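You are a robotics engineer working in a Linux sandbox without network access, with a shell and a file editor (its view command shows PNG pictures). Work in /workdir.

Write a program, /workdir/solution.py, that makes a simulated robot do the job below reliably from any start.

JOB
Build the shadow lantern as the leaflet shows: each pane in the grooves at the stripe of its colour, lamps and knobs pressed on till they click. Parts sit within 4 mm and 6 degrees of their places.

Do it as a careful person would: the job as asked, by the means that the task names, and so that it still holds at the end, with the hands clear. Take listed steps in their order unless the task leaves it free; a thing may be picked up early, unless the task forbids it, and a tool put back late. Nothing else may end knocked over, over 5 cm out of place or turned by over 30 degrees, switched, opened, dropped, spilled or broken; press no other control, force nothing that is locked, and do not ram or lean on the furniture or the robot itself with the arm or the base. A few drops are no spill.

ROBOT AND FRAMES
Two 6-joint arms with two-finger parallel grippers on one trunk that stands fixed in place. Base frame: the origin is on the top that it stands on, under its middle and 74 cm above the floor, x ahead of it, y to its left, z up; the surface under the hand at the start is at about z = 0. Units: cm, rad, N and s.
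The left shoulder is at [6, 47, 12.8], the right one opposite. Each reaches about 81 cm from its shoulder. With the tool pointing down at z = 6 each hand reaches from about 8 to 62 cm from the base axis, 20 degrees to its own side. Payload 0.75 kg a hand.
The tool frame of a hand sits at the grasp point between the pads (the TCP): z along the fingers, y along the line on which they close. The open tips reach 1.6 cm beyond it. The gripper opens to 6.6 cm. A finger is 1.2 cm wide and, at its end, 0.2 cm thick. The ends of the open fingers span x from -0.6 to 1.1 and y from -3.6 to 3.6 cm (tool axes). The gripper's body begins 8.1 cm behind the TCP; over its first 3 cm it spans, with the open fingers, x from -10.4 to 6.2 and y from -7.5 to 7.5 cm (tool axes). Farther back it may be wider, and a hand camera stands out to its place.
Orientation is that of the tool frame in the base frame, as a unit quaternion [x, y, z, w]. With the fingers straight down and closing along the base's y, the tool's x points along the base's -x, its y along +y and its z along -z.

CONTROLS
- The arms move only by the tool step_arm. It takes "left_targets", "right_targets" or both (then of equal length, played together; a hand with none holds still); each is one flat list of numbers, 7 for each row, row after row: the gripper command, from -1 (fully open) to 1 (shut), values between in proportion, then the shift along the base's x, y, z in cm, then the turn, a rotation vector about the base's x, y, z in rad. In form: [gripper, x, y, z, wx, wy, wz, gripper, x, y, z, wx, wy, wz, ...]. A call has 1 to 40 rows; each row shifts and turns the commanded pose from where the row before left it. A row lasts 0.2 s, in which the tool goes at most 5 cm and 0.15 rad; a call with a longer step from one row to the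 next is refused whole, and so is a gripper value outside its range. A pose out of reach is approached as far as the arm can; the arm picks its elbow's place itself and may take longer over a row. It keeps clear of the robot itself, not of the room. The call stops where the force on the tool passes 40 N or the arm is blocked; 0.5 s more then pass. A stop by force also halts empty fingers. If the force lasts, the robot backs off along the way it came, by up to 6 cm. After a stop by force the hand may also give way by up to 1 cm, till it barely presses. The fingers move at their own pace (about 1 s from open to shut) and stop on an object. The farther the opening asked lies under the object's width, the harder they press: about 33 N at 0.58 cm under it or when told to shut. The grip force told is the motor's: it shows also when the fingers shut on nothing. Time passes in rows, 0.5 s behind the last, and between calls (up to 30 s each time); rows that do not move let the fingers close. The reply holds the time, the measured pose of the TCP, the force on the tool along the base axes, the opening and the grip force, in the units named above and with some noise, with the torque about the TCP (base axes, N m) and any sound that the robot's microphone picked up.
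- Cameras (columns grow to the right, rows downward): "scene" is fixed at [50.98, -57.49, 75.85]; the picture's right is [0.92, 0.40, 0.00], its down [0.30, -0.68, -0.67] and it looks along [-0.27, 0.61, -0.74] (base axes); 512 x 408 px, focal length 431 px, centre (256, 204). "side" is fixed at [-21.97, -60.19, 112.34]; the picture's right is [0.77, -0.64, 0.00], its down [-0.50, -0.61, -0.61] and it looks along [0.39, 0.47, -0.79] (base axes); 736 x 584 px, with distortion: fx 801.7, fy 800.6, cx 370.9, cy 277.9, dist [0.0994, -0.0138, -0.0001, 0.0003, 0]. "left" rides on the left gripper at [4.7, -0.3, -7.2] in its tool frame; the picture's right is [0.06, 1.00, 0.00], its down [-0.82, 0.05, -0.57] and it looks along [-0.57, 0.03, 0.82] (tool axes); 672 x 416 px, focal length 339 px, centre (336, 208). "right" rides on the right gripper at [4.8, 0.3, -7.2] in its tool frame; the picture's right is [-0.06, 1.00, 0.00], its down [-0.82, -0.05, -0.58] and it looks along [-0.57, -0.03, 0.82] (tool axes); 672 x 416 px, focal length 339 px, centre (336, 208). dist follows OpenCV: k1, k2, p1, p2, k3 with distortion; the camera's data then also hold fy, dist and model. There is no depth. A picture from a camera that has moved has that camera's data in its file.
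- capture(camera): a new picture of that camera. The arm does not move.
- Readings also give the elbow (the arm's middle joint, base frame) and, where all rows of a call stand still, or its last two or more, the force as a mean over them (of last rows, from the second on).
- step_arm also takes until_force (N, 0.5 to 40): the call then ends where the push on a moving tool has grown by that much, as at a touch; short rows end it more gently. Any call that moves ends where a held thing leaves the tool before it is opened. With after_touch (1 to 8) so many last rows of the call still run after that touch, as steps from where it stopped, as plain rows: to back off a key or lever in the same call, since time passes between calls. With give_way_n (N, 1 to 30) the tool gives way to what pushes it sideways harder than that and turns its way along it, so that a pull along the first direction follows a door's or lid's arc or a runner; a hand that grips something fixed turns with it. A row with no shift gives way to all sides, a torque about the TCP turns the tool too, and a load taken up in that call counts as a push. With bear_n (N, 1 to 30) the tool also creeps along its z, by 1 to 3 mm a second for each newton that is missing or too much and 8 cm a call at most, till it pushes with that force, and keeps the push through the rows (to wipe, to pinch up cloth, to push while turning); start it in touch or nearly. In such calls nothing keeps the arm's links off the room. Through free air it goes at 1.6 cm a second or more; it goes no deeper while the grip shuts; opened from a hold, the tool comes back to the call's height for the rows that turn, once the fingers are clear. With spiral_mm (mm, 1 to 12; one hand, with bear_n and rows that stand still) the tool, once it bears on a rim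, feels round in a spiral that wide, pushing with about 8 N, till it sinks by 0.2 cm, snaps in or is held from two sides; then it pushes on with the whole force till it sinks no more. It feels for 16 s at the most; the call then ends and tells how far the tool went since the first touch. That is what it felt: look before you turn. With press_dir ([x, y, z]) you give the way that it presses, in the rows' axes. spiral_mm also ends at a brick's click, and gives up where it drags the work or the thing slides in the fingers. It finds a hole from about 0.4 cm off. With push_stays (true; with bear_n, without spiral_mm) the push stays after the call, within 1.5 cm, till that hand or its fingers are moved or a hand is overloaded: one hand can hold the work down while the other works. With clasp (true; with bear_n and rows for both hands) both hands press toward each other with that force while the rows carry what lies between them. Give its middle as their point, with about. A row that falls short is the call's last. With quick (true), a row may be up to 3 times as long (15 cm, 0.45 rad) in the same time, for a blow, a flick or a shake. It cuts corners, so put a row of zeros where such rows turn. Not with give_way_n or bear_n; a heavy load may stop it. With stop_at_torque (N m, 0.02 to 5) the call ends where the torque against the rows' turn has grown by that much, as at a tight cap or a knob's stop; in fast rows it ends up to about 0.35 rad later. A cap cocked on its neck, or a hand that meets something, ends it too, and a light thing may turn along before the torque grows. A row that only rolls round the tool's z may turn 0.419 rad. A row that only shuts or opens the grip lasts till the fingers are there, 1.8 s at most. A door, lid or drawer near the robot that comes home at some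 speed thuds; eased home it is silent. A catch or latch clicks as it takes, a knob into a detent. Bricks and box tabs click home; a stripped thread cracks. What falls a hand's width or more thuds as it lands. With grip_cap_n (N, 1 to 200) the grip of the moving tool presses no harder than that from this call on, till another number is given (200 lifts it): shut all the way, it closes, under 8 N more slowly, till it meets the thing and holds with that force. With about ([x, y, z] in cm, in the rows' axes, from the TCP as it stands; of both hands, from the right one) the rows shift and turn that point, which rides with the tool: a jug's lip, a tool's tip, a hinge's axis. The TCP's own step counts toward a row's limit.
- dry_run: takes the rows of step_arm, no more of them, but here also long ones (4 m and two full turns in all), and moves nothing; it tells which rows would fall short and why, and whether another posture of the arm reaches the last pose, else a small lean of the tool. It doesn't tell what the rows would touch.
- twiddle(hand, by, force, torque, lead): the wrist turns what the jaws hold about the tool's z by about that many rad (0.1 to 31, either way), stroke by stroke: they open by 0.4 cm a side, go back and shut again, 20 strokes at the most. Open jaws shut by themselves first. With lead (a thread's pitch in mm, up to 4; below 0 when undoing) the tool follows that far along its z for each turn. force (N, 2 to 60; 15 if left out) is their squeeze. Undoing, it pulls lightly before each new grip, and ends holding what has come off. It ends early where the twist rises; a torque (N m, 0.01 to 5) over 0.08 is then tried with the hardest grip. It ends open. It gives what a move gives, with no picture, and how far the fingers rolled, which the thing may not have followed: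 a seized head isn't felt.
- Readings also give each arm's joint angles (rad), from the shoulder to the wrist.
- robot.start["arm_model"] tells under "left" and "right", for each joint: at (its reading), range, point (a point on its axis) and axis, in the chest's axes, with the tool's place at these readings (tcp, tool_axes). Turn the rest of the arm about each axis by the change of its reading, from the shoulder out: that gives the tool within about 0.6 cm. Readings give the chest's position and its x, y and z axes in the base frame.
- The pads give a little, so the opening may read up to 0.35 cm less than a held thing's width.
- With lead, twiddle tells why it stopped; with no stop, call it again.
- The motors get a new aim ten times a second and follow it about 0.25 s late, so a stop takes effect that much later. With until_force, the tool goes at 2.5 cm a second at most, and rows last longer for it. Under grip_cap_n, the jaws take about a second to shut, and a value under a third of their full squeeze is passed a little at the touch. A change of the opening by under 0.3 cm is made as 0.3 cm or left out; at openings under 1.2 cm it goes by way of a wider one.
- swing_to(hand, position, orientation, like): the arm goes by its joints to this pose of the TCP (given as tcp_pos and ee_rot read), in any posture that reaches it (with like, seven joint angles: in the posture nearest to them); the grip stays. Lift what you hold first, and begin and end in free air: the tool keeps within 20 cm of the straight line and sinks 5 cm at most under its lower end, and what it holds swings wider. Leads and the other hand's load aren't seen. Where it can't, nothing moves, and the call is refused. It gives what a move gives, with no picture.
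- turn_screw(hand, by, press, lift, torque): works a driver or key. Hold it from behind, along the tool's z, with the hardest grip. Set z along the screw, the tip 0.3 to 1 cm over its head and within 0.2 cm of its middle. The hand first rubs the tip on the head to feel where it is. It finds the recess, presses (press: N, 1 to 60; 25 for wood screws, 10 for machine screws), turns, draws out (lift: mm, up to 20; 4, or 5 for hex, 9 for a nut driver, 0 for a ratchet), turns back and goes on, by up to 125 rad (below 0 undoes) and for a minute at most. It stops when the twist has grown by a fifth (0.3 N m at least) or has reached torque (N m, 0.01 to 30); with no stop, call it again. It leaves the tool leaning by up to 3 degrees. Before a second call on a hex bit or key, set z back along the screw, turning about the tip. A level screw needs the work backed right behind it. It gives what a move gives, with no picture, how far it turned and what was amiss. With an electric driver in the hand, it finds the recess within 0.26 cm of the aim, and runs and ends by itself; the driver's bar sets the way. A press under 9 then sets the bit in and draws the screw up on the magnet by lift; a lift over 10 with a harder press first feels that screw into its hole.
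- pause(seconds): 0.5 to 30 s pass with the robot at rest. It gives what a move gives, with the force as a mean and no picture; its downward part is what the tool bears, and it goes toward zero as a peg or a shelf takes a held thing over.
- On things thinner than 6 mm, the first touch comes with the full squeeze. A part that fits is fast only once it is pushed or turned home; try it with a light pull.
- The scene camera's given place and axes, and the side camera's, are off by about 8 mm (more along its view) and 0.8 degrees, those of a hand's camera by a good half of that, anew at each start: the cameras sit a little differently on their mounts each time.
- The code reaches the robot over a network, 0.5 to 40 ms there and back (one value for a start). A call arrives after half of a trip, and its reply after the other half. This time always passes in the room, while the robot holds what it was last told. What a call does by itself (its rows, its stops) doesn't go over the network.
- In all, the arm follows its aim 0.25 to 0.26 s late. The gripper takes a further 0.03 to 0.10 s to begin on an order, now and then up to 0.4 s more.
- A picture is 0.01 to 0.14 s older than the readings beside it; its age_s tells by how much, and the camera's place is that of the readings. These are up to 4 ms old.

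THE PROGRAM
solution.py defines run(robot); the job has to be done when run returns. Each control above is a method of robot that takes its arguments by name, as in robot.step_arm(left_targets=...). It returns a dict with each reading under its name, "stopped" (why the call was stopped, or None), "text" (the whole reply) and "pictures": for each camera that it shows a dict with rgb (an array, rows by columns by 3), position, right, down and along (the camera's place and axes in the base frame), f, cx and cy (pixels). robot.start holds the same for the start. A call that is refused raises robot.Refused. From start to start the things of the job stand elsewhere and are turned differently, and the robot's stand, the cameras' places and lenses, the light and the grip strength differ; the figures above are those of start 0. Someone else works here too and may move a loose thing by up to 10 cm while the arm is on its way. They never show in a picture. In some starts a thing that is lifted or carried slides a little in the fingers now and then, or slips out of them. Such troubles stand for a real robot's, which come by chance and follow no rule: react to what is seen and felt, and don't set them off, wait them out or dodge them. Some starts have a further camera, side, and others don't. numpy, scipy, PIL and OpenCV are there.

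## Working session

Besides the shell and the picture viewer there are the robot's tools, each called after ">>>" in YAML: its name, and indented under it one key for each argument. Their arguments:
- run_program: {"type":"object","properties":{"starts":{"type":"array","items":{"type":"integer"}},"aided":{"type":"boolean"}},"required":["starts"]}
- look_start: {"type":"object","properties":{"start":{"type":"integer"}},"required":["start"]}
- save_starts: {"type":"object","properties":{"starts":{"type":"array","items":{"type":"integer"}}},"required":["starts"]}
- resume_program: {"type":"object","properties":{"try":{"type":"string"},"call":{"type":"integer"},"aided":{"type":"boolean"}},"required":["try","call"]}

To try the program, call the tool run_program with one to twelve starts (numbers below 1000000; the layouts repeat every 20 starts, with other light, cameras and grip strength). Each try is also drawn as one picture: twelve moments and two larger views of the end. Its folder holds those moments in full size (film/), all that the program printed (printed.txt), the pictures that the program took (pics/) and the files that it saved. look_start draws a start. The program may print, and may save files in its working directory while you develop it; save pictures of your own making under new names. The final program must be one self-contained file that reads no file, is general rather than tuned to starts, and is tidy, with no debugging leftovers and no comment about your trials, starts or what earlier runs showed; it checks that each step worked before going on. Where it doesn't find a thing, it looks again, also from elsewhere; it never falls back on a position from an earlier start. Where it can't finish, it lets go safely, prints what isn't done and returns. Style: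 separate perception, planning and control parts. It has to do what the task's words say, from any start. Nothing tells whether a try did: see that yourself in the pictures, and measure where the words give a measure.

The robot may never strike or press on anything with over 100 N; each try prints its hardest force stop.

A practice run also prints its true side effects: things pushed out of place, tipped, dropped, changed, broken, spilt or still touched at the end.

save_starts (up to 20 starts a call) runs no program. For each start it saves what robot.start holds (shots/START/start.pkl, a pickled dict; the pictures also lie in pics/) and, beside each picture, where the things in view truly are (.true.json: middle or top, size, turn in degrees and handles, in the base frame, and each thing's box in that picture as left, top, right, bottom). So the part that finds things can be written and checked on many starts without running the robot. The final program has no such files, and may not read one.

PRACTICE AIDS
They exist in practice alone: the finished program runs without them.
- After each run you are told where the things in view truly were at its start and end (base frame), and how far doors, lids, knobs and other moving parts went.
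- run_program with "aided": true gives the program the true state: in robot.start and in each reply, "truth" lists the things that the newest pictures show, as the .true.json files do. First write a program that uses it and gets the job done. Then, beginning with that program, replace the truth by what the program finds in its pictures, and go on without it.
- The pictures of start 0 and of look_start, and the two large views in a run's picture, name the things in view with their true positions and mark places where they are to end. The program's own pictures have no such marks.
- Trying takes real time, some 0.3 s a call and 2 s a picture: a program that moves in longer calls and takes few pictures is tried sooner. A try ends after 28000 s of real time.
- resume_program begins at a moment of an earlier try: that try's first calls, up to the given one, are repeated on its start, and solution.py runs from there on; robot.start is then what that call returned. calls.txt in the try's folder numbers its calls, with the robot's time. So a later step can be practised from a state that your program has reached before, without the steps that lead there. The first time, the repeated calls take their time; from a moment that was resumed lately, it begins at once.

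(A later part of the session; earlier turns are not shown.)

```bash
cd /workdir; cat src/h_planning.py src/d_fitting.py
```

```text
# ======================================================================================
# Planning: free space, routes, viewpoints and grasps
# ======================================================================================

PINCH = np.array([0.35, 0, 1.0])  # the middle of the pads in the tool's frame
ROOM = 1.6                        # the gap kept on the way
HUBS = ((25, 22, 28, 0.9), (30, 35, 27, 0.4), (24, 8, 33, 1.1), (22, 25, 38, 0.9))  # x, y, z, azimuth, left arm
TABLE = Solid(list(itertools.product((-60, 120), (-120, 120), (-20, TRAY))))
TRUNK = Solid(list(itertools.product((-5.5, 5.5), (-5.5, 5.5), (0, 12))))
MAST = Solid([(x + lean, y, z) for x, y in itertools.product((-3.5, 3.5), repeat=2) for lean, z in ((0, 12), (-19, 70))])
UNSEEN = Solid(list(itertools.product((8, 50), (-48, 42), (0, 16))))


def leaflet_solid(foot):
    """The leaflet leans back from just behind the parts."""
    return Solid([(x, y, z) for y in (-45, 45) for x, z in ((foot, 0), (foot + 14.4, 32), (foot + 30, 32), (foot + 30, 0))])


def finger_hull(gap):
    return Hull.joined([shape.hull.at(upright(y=side * gap / 2)) for side, shape in FINGERS.items()])


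class Space:
    """The room that one arm has among the things and the other arm, as they are now."""

    def __init__(self, scene, arm, without=(), alone=False):
        self.arm, other = arm, scene.other(arm)
        standing = [thing for thing in scene.things if not isinstance(thing.parent, Arm) and thing not in without]
        furniture = [TABLE, TRUNK, MAST, leaflet_solid(scene.depth + 2)] + [UNSEEN] * (not scene.surveyed)
        self.fixed = Hull.joined([Hull.of(furniture)] + [thing.hull() for thing in standing])
        self.hand = self._loaded(scene, arm)
        self.other = None if alone else self._body(other, self._loaded(scene, other), other.q)

    @staticmethod
    def _loaded(scene, arm):
        return Hull.joined([finger_hull(arm.gap), PALM.hull] + [t.kind.shape.hull.at(t.on_parent) for t in scene.on(arm)])

    @staticmethod
    def _body(arm, hand, q):
        chain = arm.chain(q)
        return Hull.joined([hand.at(composed(chain)), FOREARM.hull.at(composed(chain[:8]))])

    def clearance(self, q, hand=None, limit=ROOM):
        body = self._body(self.arm, hand or self.hand, q)
        gap = body.distance(self.fixed, limit)
        return gap if self.other is None else min(gap, body.distance(self.other, limit + 2) - 2)

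    def _detours(self, q):
        T = self.arm.pose(q)
        inward = unit((SHOULDERS[self.arm.hand] - T[:3, 3]) * (1, 1, 0))
        steps = ((4, 0), (9, 0), (15, 3), (4, 8), (12, 12), (20, 16))
        return [self.arm.joints_for(shifted(T, rise * UP + back * inward)) for rise, back in steps]

    def _waypoints(self, start, goal):
        """Batches of postures to pass through: first drawn back from both ends, then ever more scattered."""
        side, chance = np.sign(SHOULDERS[self.arm.hand][1]), np.random.default_rng(0)
        hubs = [rigid(tool_turn(-side * azimuth, 0.4), (x, side * y, z)) for x, y, z, azimuth in HUBS]
        yield self._detours(start) + self._detours(goal) + [self.arm.joints_for(T) for T in hubs]
        for scale in (0.08, 0.15, 0.25):
            yield [end + scale * chance.normal((0, -1, 0, 0, 0, 0)) for end in (start, goal) for _ in range(16)]

    def route(self, goal):
        """Postures that lead to the goal with room to spare, by the cheapest way that proves free."""
        nodes = [self.arm.q, goal]
        ends = [(self.arm.pose(q)[:3, 3], self.clearance(q)) for q in nodes]

        def roomy(q):
            tool = self.arm.pose(q)[:3, 3]
            return self.clearance(q) > min(ROOM, *(gap + 0.2 * np.linalg.norm(tool - end) for end, gap in ends)) - 0.1

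        @lru_cache(None)
        def length(i, j):
            return stride(self.arm.hand, nodes[i], nodes[j])

        @lru_cache(None)
        def free(i, j):
            count = int(length(i, j) / 1.2) + 1
            coarse_first = sorted(range(1, count), key=lambda k: -(k & -k))
            return all(roomy(nodes[i] + (nodes[j] - nodes[i]) * k / count) for k in coarse_first)

        for batch in self._waypoints(*nodes):
            nodes += [q for q in batch if q is not None and within_range(q) and roomy(q)]
            queue, reached = [(0.0, 0.0, (0,))], set()
            while queue:
                _, cost, way = heapq.heappop(queue)
                if way[-1] in reached or len(way) > 1 and not free(*way[-2:]):
                    continue
                if way[-1] == 1:
                    return [nodes[k] for k in way[1:]]
                reached.add(way[-1])
                for k in set(range(len(nodes))) - reached:
                    further = cost + 4 + length(way[-1], k)
                    heapq.heappush(queue, (further + length(k, 1), further, way + (k,)))
        raise Setback(f"the {self.arm.hand} arm has no free way")


def stride(hand, a, b):
    """How far the tool goes between two postures, with a turn counted at the hand's length."""
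    step = twist_between(forward(hand, a), forward(hand, b))
    return max(np.linalg.norm(step[:3]), 28 * np.linalg.norm(step[3:]), 25 * np.abs(b - a).max())


def bearing(arm, point):
    x, y, _ = point - SHOULDERS[arm.hand]
    return np.arctan2(y, x)


def viewpoint(arm, target, swing, tilt, distance):
    """The posture that shows the target over the fingertips; swing and tilt are in degrees."""
    R = tool_turn(bearing(arm, target) + swing * DEG, tilt * DEG)
    eye = target - distance * R @ rot_y(-22 * DEG) @ UP
    return arm.joints_for(rigid(R, eye - R @ arm.mount.T[:3, 3]))


@dataclass
class Plan:
    arm: Arm
    part: Thing
    turn: float       # about the part's axis: the side from which it is taken
    pinch: np.ndarray  # the pads' middle and the tool's axes, in the part's frame so turned
    seat: np.ndarray   # on the base, turned to suit the arm
    cost: float

    def grasp(self):
        return self.part.T @ upright(yaw=self.turn) @ self.pinch @ rigid(None, -PINCH)


def backed(T, distance):
    """A tool pose drawn back and up."""
    return shifted(T, distance * unit(UP - 1.5 * T[:3, 2]))


def effort(space, fingers, poses):
    """How awkward these tool poses are: near things, near the end of the reach, or with a twisted wrist."""
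    cost = 0
    for T in poses:
        q = space.arm.joints_for(T)
        if q is None:
            return np.inf
        tight, roomy = fingers.at(T).distance(space.fixed, 1.3), space.clearance(q, PALM.hull, 2.2)
        if tight < 0.1 or roomy < 0.7:
            return np.inf
        cost = max(cost, 1.5 * (1.3 - tight) ** 2 + (2.2 - roomy) ** 2 + 6 * max(0, 1 - q[2]) ** 2
                   + 0.4 * q[3] ** 2 + 0.05 * q[5] ** 2)
    return cost


def plans_for(scene, arm, parts, seat):
    """The grasps of one arm that serve both where a part stands and at the seat."""
    kind = parts[0].kind
    turns = np.arange(0, 6.28, kind.period or 20 * DEG)
    spaces = {part: Space(scene, arm, [part], alone=True) for part in parts}
    wide, narrow = finger_hull(kind.opening), finger_hull(kind.release)
    for (rank, (x, y, z, azimuth)), tilt in itertools.product(enumerate(kind.pinches), range(0, 61, 5)):
        pinch = rigid(tool_turn(azimuth, tilt * DEG), (x, y, z))
        holds = [upright(yaw=turn) @ pinch @ rigid(None, -PINCH) for turn in turns]
        placing = [effort(spaces[parts[0]], narrow, [shifted(T, kind.clear * UP), T, backed(T, 2), backed(T, 5)])
                   for T in scene.base.T @ seat @ holds]
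        for part in parts if np.isfinite(min(placing)) else ():
            taking = [effort(spaces[part], wide, [T, backed(T, 3), backed(T, 6), shifted(T, kind.lift * UP)])
                      for T in part.T @ holds]
            cost = min(placing) + min(taking) + (tilt / 45) ** 2 + 0.05 * rank + 0.7 * (arm.hand != kind.hand)
            if np.isfinite(cost):
                yield Plan(arm, part, turns[np.argmin(taking)], pinch, seat @ upright(yaw=turns[np.argmin(placing)]), cost)


def plan_move(scene, parts, seat):
    plans = [plan for arm in scene.arms.values() for plan in plans_for(scene, arm, parts, seat)]
    if not plans:
        raise Setback(f"no grasp of the {parts[0].kind.name} suits its seat")
    return min(plans, key=lambda plan: plan.cost)


def hosts_of(scene, kind, seat):
    """The seated parts that guide a part to its seat."""
    return [thing for thing in scene.on(scene.base)
            if thing.kind is kind.host and np.linalg.norm((thing.on_parent - seat)[:2, 3]) < kind.span + 1.5]


def mouth(scene, plan):
    """The pose in which the part begins to go in, allowing for the lean of what guides it."""
    kind, T = plan.part.kind, shifted(plan.seat, plan.part.kind.entry * UP)
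    hosts = hosts_of(scene, kind, plan.seat)
    if hosts:
        tops = np.array([apply(host.on_parent, (T[2, 3] + kind.tip - host.on_parent[2, 3]) * UP) for host in hosts]) @ (1, 1j, 0)
        nominal = np.array([nearest_seat(host) for host in hosts]) @ (1, 1j, 0)
        twist = np.angle(np.vdot(nominal - nominal.mean(), tops) + 1e-6)
        T = rigid(rot_z(twist) @ T[:3, :3], (tops.mean().real, tops.mean().imag, T[2, 3]))
    return scene.base.T @ T


def nearest_seat(thing):
    seats = [seat[:3, 3] for step in LEAFLET for kind, seat in step if kind is thing.kind]
    return min(seats, key=lambda seat: np.linalg.norm(seat - thing.on_parent[:3, 3]))


def misgiving(scene, plan, information=None):
    """How unsure it is where a held part is against its seat, in cm, now or after some new information."""
    chain = plan.part.chain({plan.arm: plan.arm.stance()})
    cov = scene.belief.cov if information is None else scene.belief.informed(information)
    motions = [plan.part.kind.gauge[:5] @ scene.belief.sensitivity(host.chain(), chain)
               for host in hosts_of(scene, plan.part.kind, plan.seat) or [scene.base]]
    return np.sqrt(np.mean([np.trace(motion @ cov @ motion.T) for motion in motions]))


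def best_view(scene, plan, subjects):
    """The posture from which the other hand's camera would lessen the misgiving most."""
    observer, kind, belief = scene.other(plan.arm), plan.part.kind, scene.belief
    space, target = Space(scene, observer), apply(plan.part.T, kind.tip * UP)
    best = np.inf, None
    for swing, tilt, distance in itertools.product(range(-90, 91, 18), (10, 30, 48), (17, 24)):
        postures = (viewpoint(observer, target, swing, tilt, distance + kind.span / 2 + more) for more in (0, 3))
        q = next((q for q in postures if q is not None and space.clearance(q) >= ROOM), None)
        if q is None:
            continue
        shot = scene.imagine(observer, q)
        scene.stage([shot], subjects)
        information = np.zeros_like(belief.cov)
        for contour in contours_of([shot], gap=7):
            link = belief.sensitivity(shot.chain, contour.item.chain)
            information += link.T @ contour.evidence(np.full(len(contour), 0.8))[0] @ link
        doubt = misgiving(scene, plan, information)
        if doubt < best[0]:
            best = doubt, q
    return best


# ======================================================================================
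# Perception 3: one joint belief about all poses, corrected by the edges in pictures
# ======================================================================================

class Pose:
    """A link in a chain of rigid transforms."""

    def __init__(self, T):
        self.T = self.mean = T


def composed(chain):
    T = np.eye(4)
    for pose in chain:
        T = T @ pose.T
    return T


def spread(shift, rise, lean, turn):
    """Standard deviations for a pose whose z is upright: cm, cm, degrees, degrees."""
    return np.array([shift, shift, rise, lean * DEG, lean * DEG, turn * DEG])


class Belief:
    """The uncertain poses, with the joint covariance of their twists."""

    def __init__(self):
        self.poses, self.cov = [], np.zeros((0, 0))

    def _span(self, pose):
        return 6 * self.poses.index(pose) + np.arange(6)

    def add(self, T, deviations):
        self.poses.append(Pose(T))
        self.cov = np.pad(self.cov, (0, 6))
        self.loosen(self.poses[-1], deviations)
        return self.poses[-1]

    def drop(self, pose):
        if pose in self.poses:
            span = self._span(pose)
            self.cov = np.delete(np.delete(self.cov, span, 0), span, 1)
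            self.poses.remove(pose)

    def loosen(self, pose, deviations):
        span = self._span(pose)
        self.cov[span, span] += np.square(deviations)

    def sensitivity(self, viewer, chain):
        """How a chain's end moves against a viewer's, in its own axes, with all the twists."""
        result = np.zeros((6, len(self.cov)))
        from_world = inverse(composed(chain))
        for poses, sign in ((chain, 1), (viewer, -1)):
            T = from_world
            for pose in poses:
                T = T @ pose.T
                if pose in self.poses:
                    result[:, self._span(pose)] += sign * adjoint(T)
        return result

    def try_out(self, twists):
        for pose, twist in zip(self.poses, np.reshape(twists, (-1, 6))):
            pose.T = nudged(pose.mean, twist)

    def revert(self):
        for pose in self.poses:
            pose.T = pose.mean

    def accept(self, fit):
        self.try_out(fit.twists)
        self.cov = self.informed(fit.information)
        for pose in self.poses:
            pose.mean = pose.T

    def informed(self, information):
        cov = np.linalg.solve(np.eye(len(self.cov)) + self.cov @ information, self.cov)
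        return (cov + cov.T) / 2


class Item:
    """A shape at the end of a chain of poses. It is fitted, or it only hides others."""

    def __init__(self, shape, chain, fitted=True, margin=0.1, owner=None):
        self.shape, self.chain, self.fitted, self.margin, self.owner = shape, tuple(chain), fitted, margin, owner

    @property
    def T(self):
        return composed(self.chain)


class Shot:
    """A picture, the chain of poses that leads to its camera, and the items it may show."""

    def __init__(self, picture, chain, items=()):
        self.rgb = None
        if "rgb" in picture:
            self.rgb = np.asarray(picture["rgb"], np.float32)
            self.log = np.log(cv2.GaussianBlur(self.rgb, (0, 0), 1.3) + 14)
        self.focal, self.centre = picture["f"], np.array([picture["cx"], picture["cy"]]) - 0.5
        self.size = 2 * self.centre + 1
        self.chain, self.items = tuple(chain), list(items)
        self.freeze()

    def freeze(self):
        """Notes where the camera and the items are by the present poses."""
        self.T = composed(self.chain)
        self.placed = {item: inverse(self.T) @ item.T for item in self.items}

    def pixels(self, seen):
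        return seen[..., :2] / np.maximum(seen[..., 2:], 1e-3) * self.focal + self.centre

    def project(self, points):
        return self.pixels(apply(inverse(self.T), points))

    def inside(self, pixels, border=3):
        return ((pixels > border) & (pixels < self.size - 1 - border)).all(-1)

    def hidden(self, seen, owner=None):
        """Which of these points, in the camera's frame, lie behind some item."""
        result, ways = np.zeros(len(seen), bool), unit(seen)
        for item, T in self.placed.items():
            low, high = item.shape.hull.low.min(0), item.shape.hull.high.max(0)
            middle, bound = apply(T, (low + high) / 2), np.linalg.norm(high - low) / 2 + item.margin
            near = np.flatnonzero(~result & (middle @ middle - (ways @ middle) ** 2 < bound ** 2))
            rays, eye = seen[near] @ T[:3, :3], -T[:3, 3] @ T[:3, :3]
            for solid in item.shape.solids if len(near) else ():
                planes = solid.planes
                room = (-0.05 if item is owner else item.margin) - planes[:, 3] - planes[:, :3] @ eye
                speed = rays @ planes[:, :3].T + 1e-12
                when = room / speed
                enter = np.where(speed < 0, when, 0).max(1)
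                result[near[enter < np.where(speed > 0, when, 1).min(1).clip(max=1)]] = True
        return result


def sample(image, points):
    points = np.asarray(points, np.float32)
    return cv2.remap(image, points[..., 0], points[..., 1], cv2.INTER_LINEAR, borderMode=cv2.BORDER_REPLICATE)


class Contour:
    """The visible edge points of one item in one shot, and where the picture has them."""

    BIAS = np.array([0.35, 0.15, 0.15])  # px, common to all points: across the edges, rightward, downward

    def __init__(self, shot, item, gap=3.5, framed=True):
        self.shot, self.item = shot, item
        T = shot.placed[item]
        rows, shown = item.shape.outline(inverse(T)[:3, 3])
        seen = apply(T, rows[:, :3])
        pixel = shot.pixels(seen)
        along, inward = (shot.pixels(seen + 0.01 * rows[:, k:k + 3] @ T[:3, :3].T) - pixel for k in (3, 6))
        length = np.linalg.norm(along, axis=1) * 100 * rows[:, 10]
        index = np.flatnonzero(shown & (seen[:, 2] > 2) & (shot.inside(pixel) | (not framed)))
        index = index[np.diff(np.cumsum(np.minimum(length[index], gap)) // gap, prepend=0) > 0]
        self.index = index = index[~shot.hidden(seen[index], item)]
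        self.points, self.kind = rows[index, :3], rows[index, 9].astype(int)
        self.pixel, self.along = pixel[index], unit(along[index])
        normal = self.along[:, ::-1] * (1, -1)
        self.normal = normal * np.sign((normal * inward[index]).sum(1, keepdims=True) + 1e-12)
        self.target, self.quality = self.pixel, np.zeros(len(index))

    def __len__(self):
        return len(self.index)

    def contrast(self, inner, outer):
        """How well the log colours on both sides suit each point's kind, from -1 to 1."""
        change = inner - outer
        signed = (change @ CONTRASTS[self.kind][:, :, None])[..., 0]
        signed[self.kind == ANY] = 2 * np.linalg.norm(change[self.kind == ANY], axis=-1)
        return np.tanh(signed * 1.5)

    def support(self, at, span):
        """The contrast found with the points at these pixels, given as points x trials x 2."""
        normal = span * self.normal[:, None]
        return self.contrast(sample(self.shot.log, at + normal), sample(self.shot.log, at - normal))

    def match(self, reach):
        """Finds the best edge across each point, within about reach pixels."""
        steps = np.arange(-np.ceil(reach) - 4, np.ceil(reach) + 5)
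        across = self.pixel[:, None] + steps[:, None] * self.normal[:, None]
        colour = sum(sample(self.shot.rgb, across + k * self.along[:, None]) for k in (-1.5, -0.5, 0.5, 1.5)) / 4
        slope = np.linalg.norm(colour[:, 2:] - colour[:, :-2], axis=2) / 2
        before, peak, after = slope[:, :-2], slope[:, 1:-1], slope[:, 2:]
        log = np.log(colour + 14)
        quality = self.contrast(log[:, 3:-1] + log[:, 4:], log[:, 1:-3] + log[:, :-4]).clip(0)
        quality *= (peak >= before) & (peak > after)
        quality *= np.clip((peak - 2) / 5, 0, 1)
        place = steps[2:-2] + 0.5 * (before - after) / np.minimum(before - 2 * peak + after, -1e-6)
        best = (quality * np.sqrt(peak) * np.exp(-np.minimum((place / reach) ** 2, 30))).argmax(1)
        rows = np.arange(len(best))
        self.quality = quality[rows, best]
        self.target = self.pixel + (place[rows, best] * (self.quality > 0))[:, None] * self.normal

    def flow(self):
        """The derivatives of the points' pixels by the item's twist."""
        T = self.shot.placed[self.item]
        seen = apply(T, self.points)
        lens = np.zeros((len(seen), 2, 3))
        lens[:, 0, 0] = lens[:, 1, 1] = 1
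        lens[:, :, 2] = -seen[:, :2] / seen[:, 2:]
        lens = lens @ T[:3, :3] * (self.shot.focal / seen[:, 2, None, None])
        return np.concatenate([lens, np.cross(self.points[:, None], lens)], 2)

    def misses(self):
        return ((self.target - self.shot.pixels(apply(self.shot.placed[self.item], self.points))) * self.normal).sum(1)

    def evidence(self, weight):
        """The information on the item's twist and the pull on it, less what a bias would explain."""
        slope = np.c_[np.einsum("nj,njk->nk", self.normal, self.flow()), np.ones(len(self)), self.normal]
        both = slope.T @ (weight[:, None] * np.c_[slope, self.misses()])
        both = both[:6] - both[:6, 6:9] @ np.linalg.solve(both[6:, 6:9] + np.diag(self.BIAS ** -2), both[6:])
        return both[:, :6], both[:, 9]

    def hits(self):
        """For each point, how surely the picture has its edge where the fit puts it."""
        return np.minimum(self.quality * 2, 1) * (np.abs(self.misses()) < 1.4)


def contours_of(shots, gap=3.5):
    for shot in shots:
        shot.freeze()
    found = [Contour(shot, item, gap) for shot in shots for item in shot.items if item.fitted]
    return [contour for contour in found if len(contour) > 3]


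class Fit:
    """Finds the twists that lay the items' edges on those in the shots; the belief stays as it is."""

    def __init__(self, belief, shots, reaches=(6, 3.5, 2, 1.5), twists=None):
        self.twists = np.zeros(len(belief.cov)) if twists is None else twists
        belief.try_out(self.twists)
        for reach in reaches:
            self.contours = contours_of(shots)
            links = [belief.sensitivity(c.shot.chain, c.item.chain) for c in self.contours]
            for contour in self.contours:
                contour.match(reach)
            for scale in (reach, reach / 2, max(reach / 3, 0.6)):
                self._step(belief, links, scale)
                for shot in shots:
                    shot.freeze()
        self.hits = [contour.hits() for contour in self.contours]
        self.score = sum(hits.sum() for hits in self.hits) - self.strain
        belief.revert()

    def _step(self, belief, links, scale):
        count = len(self.twists)
        self.information, pull = np.zeros((count, count)), np.zeros(count)
        for contour, link in zip(self.contours, links):
            weight = contour.quality / (1 + (contour.misses() / scale) ** 2) ** 1.5 / max(scale, 0.8) ** 2
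            information, push = contour.evidence(weight)
            self.information += link.T @ information @ link
            pull += link.T @ push
        force = np.linalg.solve(np.eye(count) + self.information @ belief.cov, pull + self.information @ self.twists)
        self.twists = belief.cov @ force
        self.strain = force @ self.twists
        belief.try_out(self.twists)

    def share(self, *owners):
        """The share of these owners' visible edge points that were found, and their count."""
        hits = np.concatenate([[]] + [h for c, h in zip(self.contours, self.hits) if c.item.owner in owners])
        return (hits.mean() if len(hits) else 0.0), len(hits)


def search(belief, shots, keep=3, twists=None, cov=None):
    """Like Fit, but first sweeps the poses over all that the belief allows."""
    twists = np.zeros(len(belief.cov)) if twists is None else twists
    belief.try_out(twists)
    contours = contours_of(shots, gap=8)
    if not contours:
        return Fit(belief, shots, (1.5,), twists)
    values, vectors = np.linalg.eigh(belief.cov if cov is None else cov)
    root = vectors * np.sqrt(values.clip(0))
    flows = [c.flow() @ (belief.sensitivity(c.shot.chain, c.item.chain) @ root) for c in contours]
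    across = np.concatenate([np.einsum("nj,njk->nk", c.normal, flow) for c, flow in zip(contours, flows)])
    _, sizes, ways = np.linalg.svd(across / np.sqrt(len(across)), full_matrices=False)
    sizes, ways = sizes[:4], ways[:4]
    pitch = 2.2
    while np.prod(2 * (3 * sizes // pitch) + 1) > 9000:
        pitch *= 1.1
    grid = [np.arange(-(3 * size // pitch), 3 * size // pitch + 1) * pitch / max(size, 1e-6) for size in sizes]
    trials = np.array(list(itertools.product(*grid)))
    trials = trials[np.linalg.norm(trials, axis=1) < 3.3]
    support = -0.5 * np.square(trials).sum(1)
    for contour, flow in zip(contours, flows):
        at = contour.pixel[:, None] + (flow @ ways.T @ trials.T).transpose(0, 2, 1)
        support += (contour.support(at, max(2, pitch * 0.7)) * contour.shot.inside(at, 0)).sum(0)
    fits = []
    while len(fits) < keep and np.isfinite(support.max()):
        k = support.argmax()
        fits.append(Fit(belief, shots, (max(5, pitch * 1.5), 3), twists + root @ (ways.T @ trials[k])))
        taken = np.linalg.norm((trials - trials[k]) * sizes, axis=1) < 2.2 * pitch
        support[taken | (support < 0.7 * support[k])] = -np.inf
    return Fit(belief, shots, (3, 2, 1.5), max(fits, key=lambda fit: fit.score).twists)


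def sweep(shots, shape, level, period, area, pitch):
    """Where in the area an upright shape may stand, by the shots' edges: (x, y, yaw), the best first."""
    reach = np.linalg.norm(shape.corners[:, :2], axis=1).max()
    yaws = np.linspace(0, period, int(period * reach / pitch / 1.3) + 1, endpoint=False)
    tile = int(8 / pitch)
    xs, ys = (low + pitch * np.arange(-((low - high) // (pitch * tile)) * tile) for low, high in area)
    votes, counts = np.zeros((2, len(xs), len(ys), len(yaws)))
    for shot in shots:
        shot.freeze()
        rows, columns = np.mgrid[0:shot.size[1]:4, 0:shot.size[0]:4]
        rays = np.dstack([(np.dstack([columns, rows]) - shot.centre) / shot.focal, np.ones(rows.shape)])
        clear = ~shot.hidden(rays.reshape(-1, 3) * 14).reshape(rows.shape)
        clear = np.pad(clear[1:-1, 1:-1], 1).astype(np.float32)
        alone = copy.copy(shot)
        for i, j in itertools.product(range(0, len(xs), tile), range(0, len(ys), tile)):
            spots = np.array(list(itertools.product(xs[i:i + tile], ys[j:j + tile], [level])))
            middle = spots.mean(0)
            depth = apply(inverse(shot.T), middle)[2]
            if not 8 < depth < 60 or not shot.inside(shot.project(middle), -(4 + reach / 2) * shot.focal / depth):
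                continue
            shifts = ((spots - middle) @ shot.T[:3, :3]).astype(np.float32)
            for k, yaw in enumerate(yaws):
                item = Item(shape, [Pose(upright(*middle, yaw))])
                alone.items = [item]
                alone.freeze()
                contour = Contour(alone, item, max(0.25, reach / 6) * shot.focal / depth, framed=False)
                if len(contour) < 4:
                    continue
                at = shot.pixels(apply(alone.placed[item], contour.points).astype(np.float32)[:, None] + shifts)
                shown = sample(clear, at / 4)
                support = contour.support(at, max(2.0, 0.7 * pitch * shot.focal / depth))
                votes[i:i + tile, j:j + tile, k] += (support * shown).mean(0).reshape(tile, tile)
                counts[i:i + tile, j:j + tile, k] += shown.mean(0).reshape(tile, tile)
    score = votes / (counts + 0.6)
    for _ in range(12):
        i, j, k = np.unravel_index(score.argmax(), score.shape)
        if score[i, j, k] < 0.15:
            return
        yield xs[i], ys[j], yaws[k], score[i, j, k]
        near = np.hypot(*np.meshgrid(xs - xs[i], ys - ys[j], indexing="ij")) < max(1.0, reach / 4)
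        score[near[:, :, None] & (np.abs(wrapped(yaws - yaws[k], period or 1)) < 15 * DEG)] = 0
```

```bash
cd /workdir; cat src/a_geometry.py src/b_shapes.py src/c_parts.py; cat dev/harness.py dev/x_exp.py dev/build.py
```

```text
import copy
import heapq
import itertools
from dataclasses import dataclass, replace
from functools import lru_cache

import cv2
import numpy as np
from scipy.optimize import least_squares
from scipy.spatial import ConvexHull
from scipy.spatial.transform import Rotation

# ======================================================================================
# Geometry: rigid transforms are 4 x 4 matrices; lengths are in cm, angles in rad
# ======================================================================================

DEG = np.pi / 180
UP = np.array([0.0, 0.0, 1.0])


def rot(vector):
    return cv2.Rodrigues(np.asarray(vector, float))[0]


def rot_z(angle):
    c, s = np.cos(angle), np.sin(angle)
    return np.array([[c, -s, 0], [s, c, 0], [0, 0, 1]])


def rot_y(angle):
    c, s = np.cos(angle), np.sin(angle)
    return np.array([[c, 0, s], [0, 1, 0], [-s, 0, c]])


def rotvec(R):
    return Rotation.from_matrix(R).as_rotvec()


def rigid(R=None, p=(0, 0, 0)):
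    T = np.eye(4)
    T[:3, :3] = np.eye(3) if R is None else R
    T[:3, 3] = p
    return T


def upright(x=0.0, y=0.0, z=0.0, yaw=0.0):
    return rigid(rot_z(yaw), (x, y, z))


def inverse(T):
    return rigid(T[:3, :3].T, -T[:3, :3].T @ T[:3, 3])


def apply(T, points):
    return np.asarray(points, float) @ T[:3, :3].T + T[:3, 3]


def nudged(T, twist):
    """T shifted and turned in its own axes."""
    return T @ rigid(rot(twist[3:]), twist[:3])


def twist_between(A, B):
    """The twist that takes A to B, in A's axes."""
    D = inverse(A) @ B
    return np.r_[D[:3, 3], rotvec(D[:3, :3])]


def shifted(T, shift):
    """T shifted in its parent's axes."""
    return rigid(None, shift) @ T


def yaw_of(T):
    return np.arctan2(T[1, 0] - T[0, 1], T[0, 0] + T[1, 1])


def lean_of(T):
    return np.arccos(np.clip(T[2, 2], -1, 1))


def wrapped(angle, period=2 * np.pi):
    return (angle + period / 2) % period - period / 2


def unit(v):
    v = np.asarray(v, float)
    return v / (np.linalg.norm(v, axis=-1, keepdims=True) + 1e-12)


def heading(azimuth):
    return np.array([np.cos(azimuth), np.sin(azimuth), 0.0])


def adjoint(T):
    """Turns a twist in T's own axes into the same motion in its parent's."""
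    R, (x, y, z) = T[:3, :3], T[:3, 3]
    return np.block([[R, np.array([[0, -z, y], [z, 0, -x], [-y, x, 0]]) @ R], [np.zeros((3, 3)), R]])


class Solid:
    """The convex hull of up to 24 points."""

    def __init__(self, points):
        hull = ConvexHull(np.array(points, float))
        self.corners = hull.points[hull.vertices]
        self.planes = hull.equations[np.unique(hull.equations.round(5), axis=0, return_index=True)[1]]
        on = np.abs(self.corners @ self.planes[:, :3].T + self.planes[:, 3]) < 1e-4
        ends = np.argwhere(np.triu(on.astype(int) @ on.T >= 2, 1))
        edges = self.corners[ends[:, 0]] - self.corners[ends[:, 1]]
        self.edges = self._distinct(edges[np.argsort(-np.linalg.norm(edges, axis=1))], 5)
        self.normals = self._distinct(self.planes[:, :3], 9)

    @staticmethod
    def _distinct(ways, count):
        ways = unit(ways)
        return np.resize(ways[~np.triu(np.abs(ways @ ways.T) > 0.999, 1).any(0)], (count, 3))


class Hull:
    """Several solids, stacked for distance queries."""

    def __init__(self, corners, normals, edges):
        self.corners, self.normals, self.edges = corners, normals, edges
        self.low, self.high = corners.min(1), corners.max(1)

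    @classmethod
    def of(cls, solids):
        return cls(np.array([np.resize(s.corners, (24, 3)) for s in solids]),
                   np.array([s.normals for s in solids]), np.array([s.edges for s in solids]))

    @classmethod
    def joined(cls, hulls):
        return cls(*(np.concatenate([getattr(h, name) for h in hulls]) for name in ("corners", "normals", "edges")))

    def at(self, T):
        return Hull(apply(T, self.corners), self.normals @ T[:3, :3].T, self.edges @ T[:3, :3].T)

    def distance(self, other, limit):
        """The gap to another hull by separating axes; gaps over the limit read as the limit."""
        apart = np.maximum(self.low[:, None] - other.high, other.low - self.high[:, None])
        i, j = np.nonzero(apart.max(2) < limit)
        if not len(i):
            return limit
        skew = np.cross(self.edges[i][:, :, None], other.edges[j][:, None]).reshape(len(i), -1, 3)
        axes = np.concatenate([self.normals[i], other.normals[j], unit(skew + 1e-9)], 1).transpose(0, 2, 1)
        a, b = self.corners[i] @ axes, other.corners[j] @ axes
        gaps = np.maximum(a.min(1) - b.max(1), b.min(1) - a.max(1)).max(1)
        return min(limit, np.maximum(gaps, np.linalg.norm(apart[i, j].clip(0), axis=1) - 9 * (gaps < 0)).min())




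# ======================================================================================
# Perception 1: shapes, as sampled edges and convex solids
# ======================================================================================

# How the inner side of an edge differs from the outer one, as weights on log R, G, B.
ANY, BRIGHT, DARK, RED, YELLOW, WARM = range(6)
CONTRASTS = np.array([[0, 0, 0], [1.4, 0.9, 0], [-1.4, -0.9, 0], [3, -3, 0], [1, 2, -3], [3, 0, -3]], np.float32)
EDGE_STEP = 0.2


class Shape:
    """Edges that show in pictures, and convex solids that hide what lies behind them."""

    def __init__(self, glossy=False):
        self.glossy, self.scale = glossy, np.ones(3)
        self.rows, self.cones, self.solids = [], [], []

    def _edge(self, at, along, inward, face_a, face_b, kind, length):
        columns = [np.broadcast_to(np.asarray(c, float), np.shape(at)) for c in (at, along, inward, face_a, face_b)]
        self.rows.append(np.c_[np.hstack(columns), np.full(len(at), kind), np.full(len(at), length / len(at))])

    def line(self, a, b, face_a, face_b, kind, inward=None, step=EDGE_STEP):
        """An edge between two faces, seen where it is an outline; with one face, a marking."""
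        a, b = np.array(a, float), np.array(b, float)
        length = np.linalg.norm(b - a)
        count = max(2, round(length / step))
        trim = min(0.1 / length, 0.2)
        at = a + np.linspace(trim, 1 - trim, count)[:, None] * (b - a)
        inward = -np.add(face_a, face_b) if inward is None else inward
        self._edge(at, unit(b - a), inward, face_a, face_b, kind, length)

    def patch(self, corners, face, kind, step=EDGE_STEP):
        corners = np.array(corners, float)
        for a, b in zip(corners, np.roll(corners, -1, 0)):
            self.line(a, b, face, face, kind, corners.mean(0) - (a + b) / 2, step)

    def flat_patch(self, x, y, z, half_x, half_y, kind):
        self.patch([(x + i * half_x, y + j * half_y, z) for i, j in ((1, 1), (-1, 1), (-1, -1), (1, -1))], UP, kind)

    def ring(self, x, y, z, radius, face_a, face_b, kind, inward=None):
        """A level circle; its faces are given as (outward, upward) normals."""
        count = int(np.clip(round(radius * 6) * 6, 18, 90))
        angle = np.arange(count) * 2 * np.pi / count
        out = np.c_[np.cos(angle), np.sin(angle), 0 * angle]
        a, b = (face[0] * out + face[1] * UP for face in (face_a, face_b))
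        if inward is None:
            inward = -out if np.allclose(face_a, face_b) else -(a + b)
        self._edge((x, y, z) + radius * out, np.cross(UP, out), inward, a, b, kind, 2 * np.pi * radius)

    def spot(self, x, y, z, radius, kind):
        self.ring(x, y, z, radius, (0, 1), (0, 1), kind)

    def band(self, low, high, radius, kind):
        for z, inward in ((low, UP), (high, -UP)):
            self.ring(0, 0, z, radius, (1, 0), (1, 0), kind, inward)

    def solid(self, points):
        self.solids.append(Solid(points))

    def box(self, low, high, kind=None, opaque=True, step=EDGE_STEP):
        ends = np.array([low, high], float)
        if opaque:
            self.solid(list(itertools.product(*ends.T)))
        if kind is None:
            return
        for axis, i, j in itertools.product(range(3), (0, 1), (0, 1)):
            u, v = (axis + 1) % 3, (axis + 2) % 3
            a = ends[0].copy()
            a[u], a[v] = ends[i, u], ends[j, v]
            b = a.copy()
            b[axis] = ends[1, axis]
            self.line(a, b, np.eye(3)[u] * (2 * i - 1), np.eye(3)[v] * (2 * j - 1), kind, step=step)

    def turned(self, profile, kind, x=0.0, y=0.0, opaque=True):
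        """A convex body of revolution with flat ends; the profile lists (radius, z) upward."""
        profile = np.array(profile, float)
        slopes = np.diff(profile, axis=0)
        faces = [(0, -1), *unit(np.c_[slopes[:, 1], -slopes[:, 0]]), (0, 1)]
        if kind is not None:
            for (radius, z), below, above in zip(profile, faces, faces[1:]):
                self.ring(x, y, z, radius, below, above, kind)
            self.cones += [(x, y, a, b, face, kind) for a, b, face in zip(profile, profile[1:], faces[1:])]
        if opaque:
            around = [1.04 * heading(k * np.pi / 4) for k in range(8)]
            self.solid([(x, y, z) + radius * way for radius, z in profile for way in around])

    def done(self):
        self.rows = np.vstack(self.rows) if self.rows else np.zeros((0, 17))
        self.corners = np.vstack([solid.corners for solid in self.solids])
        self.hull = Hull.of(self.solids)
        return self

    @classmethod
    def joined(cls, placed, red_as):
        """One shape made of others, each shifted to its place."""
        whole = cls()
        for shape, T in placed:
            rows = shape.rows.copy()
            rows[:, :3] += T[:3, 3]
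            rows[rows[:, 15] == RED, 15] = red_as
            whole.rows.append(rows)
            whole.cones += [(x + T[0, 3], y + T[1, 3], a + (0, T[2, 3]), b + (0, T[2, 3]), *rest)
                            for x, y, a, b, *rest in shape.cones]
            whole.solids += [Solid(apply(T, solid.corners)) for solid in shape.solids]
        return whole.done()

    def outline(self, eye):
        """Rows of (point, tangent, inward, kind, length) and whether each faces the eye."""
        rows, eye = self.rows, eye / self.scale
        sight = unit(eye - rows[:, :3])
        a, b = (rows[:, 9:12] * sight).sum(1), (rows[:, 12:15] * sight).sum(1)
        marking = (rows[:, 9:12] == rows[:, 12:15]).all(1)
        grazing = 0.2 if self.glossy else 0.03
        parts = [rows[:, [0, 1, 2, 3, 4, 5, 6, 7, 8, 15, 16]]]
        shown = [np.where(marking, a > 0.12, (np.minimum(a, b) < 0) & (np.maximum(a, b) > grazing))]
        for x, y, low, high, face, kind in self.cones:
            to_eye = eye - (x, y, low[1])
            cosine = (face[0] * low[0] - face[1] * to_eye[2]) / (face[0] * np.hypot(*to_eye[:2]) + 1e-9)
            length = np.linalg.norm(high - low)
            count = max(2, round(length / EDGE_STEP))
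            radius, z = (low + ((np.arange(count) + 0.5) / count)[:, None] * (high - low)).T
            for side in (1, -1):
                out = heading(np.arctan2(to_eye[1], to_eye[0]) + side * np.arccos(np.clip(cosine, -1, 1)))
                at = (x, y, 0) + np.outer(radius, out) + np.outer(z, UP)
                rest = np.r_[unit(at[-1] - at[0]), -out, kind, length / count]
                parts.append(np.c_[at, np.tile(rest, (count, 1))])
                shown.append(np.full(count, abs(cosine) < 0.95))
        return np.vstack(parts) * np.r_[self.scale, np.ones(8)], np.concatenate(shown)

    def squashed(self, share):
        """The shape pressed along its y to that share of its width."""
        shape = copy.copy(self)
        shape.scale = np.array([1 + D["sx"] * (1 - share), share, 1])
        return shape


# ======================================================================================
# Perception 2: the kit and the gripper
# ======================================================================================

D = dict(k0=0.6, kz0=0.62, kz1=1.02, kz2=1.55, k3=0.58, kz3=2.08, kz4=2.45, h=2.4, b0=0.18, s0=5.600, s1=6.760, sl=3.650, c=4.910, w=0.920, px=1.760, bz=2.78, br=0.730, pz=3.800, pr=0.290, pt=0.200, hr=0.600, lr=0.705, lz=1.240, lb=0.680, lz2=2.350, lr3=0.350, lz3=2.760, wr=2.81, wh=1.02, wb=0.700, wo=0.270, whh=1.000, dr=2.92, dh=6.400, db=0.800, dt=7.000, do=0.3, d1=0.42, d2=5.61, dw=0.38, sx=0.2, sg=0.12, sr=0.600, sz=10.600, sp=0.200, st=12.800, ow=0.877, oz=12.680, og=0.225, op=0.300, opz=14.520, ot=14.850, otr=0.100, aw=4.310, ah=10.620, at=0.145, ai=3.600, a1=0.700, a2=10.000, fw=6.060, fi=3.900, fh=0.780, fr=0.355, fc=4.900, kr=0.755, kz=0.450, kb=0.850, kc=1.200, rx=9.000, ry=5.400, rz=2.600, qx=1.610, qy=9.770, qz=2.400, bw=1.390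, bh=2.450, tx0=-15.000, tx1=15.000, ty0=-12.500, ty1=12.500, tz=1.200)


def base_shape(D=D):
    shape = Shape(glossy=True)
    h = D["h"]
    shape.box((-7, -7, D["b0"]), (7, 7, h), DARK, step=0.3)
    for s in (1, -1):
        shape.flat_patch(s * (D["s0"] + D["s1"]) / 2, 0, h, (D["s1"] - D["s0"]) / 2, D["sl"], YELLOW)
        shape.flat_patch(0, s * (D["s0"] + D["s1"]) / 2, h, D["sl"], (D["s1"] - D["s0"]) / 2, RED)
        for t in (1, -1):
            shape.flat_patch(s * D["c"], t * D["c"], h, D["w"], D["w"], DARK)
        shape.turned([(D["br"], h), (D["br"], D["bz"])], BRIGHT, s * D["px"])
        shape.turned([(D["pr"], D["bz"]), (D["pr"], D["pz"])], None, s * D["px"])
    shape.spot(0, 0, h, D["hr"], DARK)
    return shape.done()


def lamp_shape(D=D):
    shape = Shape()
    shape.turned([(D["lr"], 0), (D["lr"], D["lz"])], ANY)
    shape.turned([(D["lb"], D["lz"]), (D["lb"], D["lz2"]), (0.58, 2.6), (D["lr3"], D["lz3"])], BRIGHT)
    return shape.done()


def wheel_shape(D=D):
    shape = Shape()
    shape.turned([(D["wr"], 0), (D["wr"], D["wh"])], YELLOW)
    shape.spot(0, 0, D["wh"], D["wb"], ANY)
    return shape.done()


def drum_shape(D=D):
    shape = Shape()
    shape.turned([(D["dr"], 0), (D["dr"], D["dh"])], ANY)
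    shape.band(D["d1"], D["d1"] + D["dw"], D["dr"], RED)
    shape.band(D["d2"], D["d2"] + D["dw"], D["dr"], RED)
    shape.turned([(D["db"], D["dh"]), (D["db"], D["dt"])], ANY)
    shape.spot(0, 0, D["dt"], D["do"], DARK)
    return shape.done()


def spindle_shape(D=D):
    shape = Shape()
    shape.turned([(D["sr"] - 0.12, 0), (D["sr"], 0.12), (D["sr"], D["sz"])], ANY)
    shape.turned([(D["sp"], D["sz"]), (D["sp"], D["st"])], ANY)
    return shape.done()


def post_shape(D=D):
    shape = Shape(glossy=True)
    w = D["ow"]
    shape.box((-w, -w, 0), (w, w, D["oz"]), RED)
    for k, side in itertools.product(range(4), (1, -1)):
        out, across = heading(k * np.pi / 2), side * heading((k + 1) * np.pi / 2)
        foot = w * out + D["og"] * across
        shape.line(foot + 1.9 * UP, foot + D["oz"] * UP, out - 0.0 * across, out - 0.0 * across, BRIGHT, across, 0.4)
    shape.turned([(D["op"], D["oz"]), (D["op"], D["opz"]), (D["otr"], D["ot"])], ANY)
    return shape.done()


def pane_shape(kind, D=D):
    shape = Shape()
    shape.box((-D["at"], -D["aw"], 0), (D["at"], D["aw"], D["ah"]), kind)
    return shape.done()


def frame_shape(D=D):
    shape = Shape(glossy=True)
    w, i, h = D["fw"], D["fi"], D["fh"]
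    shape.box((-w, -w, 0), (w, w, h), RED, opaque=False)
    for k in range(4):
        R = rot_z(k * np.pi / 2)
        out = R[:, 0]
        shape.solid([R @ p for p in itertools.product((i, w), (-w, w), (0, h))])
        shape.line(R @ (i, -i, h), R @ (i, i, h), UP, -out, RED)
        shape.line(R @ (i, -i, 0), R @ (i, i, 0), -UP, -out, RED)
        shape.spot(*R @ (D["fc"], D["fc"], h), D["fr"], DARK)
    return shape.done()


def knob_shape(D=D):
    shape = Shape()
    shape.turned([(D["kr"], 0), (D["kr"], D["kz"])], YELLOW)
    shape.turned([(D["k0"], D["kz0"]), (D["kb"], D["kz1"]), (D["kb"], D["kz2"]), (D["k3"], D["kz3"]), (0.1, D["kz4"])], YELLOW, opaque=False)
    shape.turned([(0.78, 0.7), (0.78, 1.8), (0.2, 2.45)], None)
    return shape.done()


def block_shape(x, y, z):
    shape = Shape()
    shape.box((-x, -y, 0), (x, y, z), ANY, step=0.4)
    return shape.done()


def finger_shape(side):
    """A finger in the tool's frame, with its tip's inner face at y = 0."""
    shape = Shape()
    flip = np.array([1, side, 1])
    near, far = np.array([0.92, 0, 1.7]) * flip, np.array([-0.06, 0, 1.7]) * flip
    facing = unit((1, 0, -1.5))
    shape.line(near, far, facing, facing, DARK, -UP + side * np.array([0, 1, 0]), 0.1)
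    shape.line(far, (-1.79, 0.476, -2.9) * flip, facing, facing, DARK, (0, side, 0))
    shape.line((0.92, 0.181, 1.7) * flip, (1.444, 1.31, -0.9) * flip, facing, facing, DARK, (0, -side, -1))
    shape.solid(np.array([(0.92, 0, 1.7), (-0.06, 0, 1.7), (0.92, 0.18, 1.7), (-0.06, 0.18, 1.7),
                          (2.12, 0.6, -4.2), (2.12, 2.8, -4.2), (-2.28, 0.6, -4.2), (-2.28, 2.8, -4.2)]) * flip)
    shape.box(*np.sort(np.array([(-2.4, 0.2, -7.4), (2.4, 2.9, -3.9)]) * flip, 0))
    return shape.done()


def boxes_shape(*boxes):
    shape = Shape()
    for low, high in boxes:
        shape.box(low, high)
    return shape.done()


FINGERS = {side: finger_shape(side) for side in (1, -1)}
PALM = boxes_shape(((-2.2, -7.6, -10), (2.2, 7.6, -7.0)), ((-2.8, -2.9, -22.5), (3.2, 2.9, -10)),
                   ((2, -1.7, -9.8), (6.3, 1.7, -6.6)), ((-10.6, -2.6, -14.5), (-2.8, 2.6, -9.3)))
FOREARM = boxes_shape(((-2.8, -3.2, -33), (2.8, 3.2, 2)))
# ---- development harness (appended to the program for practice runs only)
import pickle as _pk, time as _time, traceback as _tb, sys as _sys, io as _io, os as _os
np.set_printoptions(linewidth=200, suppress=True, precision=3)
class Logged:
    def __init__(s, robot):
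        s.r=robot; s.start=robot.start; s.Refused=robot.Refused; s.log=[]; s.n=0; s.first=0; s.clock=0; s.truth={}; s.note(robot.start)
    def note(s,rep):
        for t in rep.get('truth') or []: pass
        if rep.get('truth'): s.truth=rep['truth']
    def __getattr__(s,name):
        f=getattr(s.r,name)
        def call(**kw):
            rep=f(**kw); s.n+=1; s.note(rep); s.last=rep; s.clock=rep.get('clock',s.clock)
            r=dict(rep); r['pictures']={c:{k:v for k,v in p.items() if k!='rgb'} for c,p in (rep.get('pictures') or {}).items()}
            s.log.append((s.n,name,kw,r)); return rep
        return call
    def save(s):
        st=dict(s.start); st['pictures']={c:{k:v for k,v in p.items() if k!='rgb'} for c,p in (st.get('pictures') or {}).items()}
        _pk.dump((st,s.log),open('log.pkl','wb'))
def _consts():
    return {n:v for n,v in globals().items() if isinstance(v,(Kind,Stand,Shape,type)) and not n.startswith('_')}
def dump_state(obj,robot,name):
    ids={id(v):n for n,v in _consts().items() if not isinstance(v,type) or v.__module__==Kind.__module__}
    class P(_pk.Pickler):
        def persistent_id(s,o):
            return 'robot' if o is robot else ids.get(id(o))
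    with open(name,'wb') as f: P(f).dump(obj)
def load_state(name,robot):
    class U(_pk.Unpickler):
        def persistent_load(s,n): return robot if n=='robot' else globals()[n]
    return U(open(name,'rb')).load()
def extra(rep):
    import re
    return [l for l in rep['text'].split('\n') if not re.match(r'(left|right)(_| joints allow)|clock|chest',l)]
def tr(robot,name,at=None):
    c=[t for t in robot.truth if name in t['name']]
    if at is not None: c=sorted(c,key=lambda t:np.linalg.norm(np.array(t['centre'])-at))[:1]
    return [(t['centre'],t['foot_top_z'],t['yaw'],t['tilt']) for t in c]
def experiment(body):
    def run(robot):
        robot=Logged(robot); t=_time.time(); so=_sys.stdout; _sys.stdout=open('out.txt','w',buffering=1)
        try: body(robot)
        except Exception: print(_tb.format_exc())
        _sys.stdout=so; print('time',_time.time()-t); robot.save()
    return run
def mark(job,plan,what):
    robot=job.scene.robot; part=plan.part; n=robot.n+robot.first
    print('  ==',what,'call',n,'clock',robot.clock,'true',tr(robot,part.kind.name.split()[-1],part.middle),'mine',part.middle,'base',[b[::2] for b in tr(robot,'base')],job.scene.base.T[:3,3],'drag',(1e3*job.drives[plan.arm].drag).round())
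    dump_state((job,plan),robot,f's{n}.pkl')
def resumed(robot,run,call):
    robot.first=call; r=load_state(f'/workdir/runs/{run}/s{call}.pkl',robot); r[0].__class__=Builder; return r
def remaining(job):
    sc=job.scene
    return [(k,s) for k,s in job.agenda() if not any(t.kind is k and np.linalg.norm((t.on_parent-s)[:3,3])<1.5 for t in sc.on(sc.base))]
@experiment
def run(robot):
    n=int(_os.getcwd().split('start')[-1]) if 'start' in _os.getcwd() else 0; print(_os.getcwd())
    job=Builder(robot); job.survey()
    for kind,seat in job.agenda()[5*(n>2):]: job.install(kind,seat)
import sys,glob
s=''.join(open(f).read() for f in sorted(glob.glob('/workdir/src/*.py')))
for x in sys.argv[1:]: s+='\n\n'+open(f'/workdir/dev/{x}.py').read()
open('/workdir/solution.py','w').write(s); compile(s,'solution.py','exec'); print(len(s.splitlines()),'lines')
```

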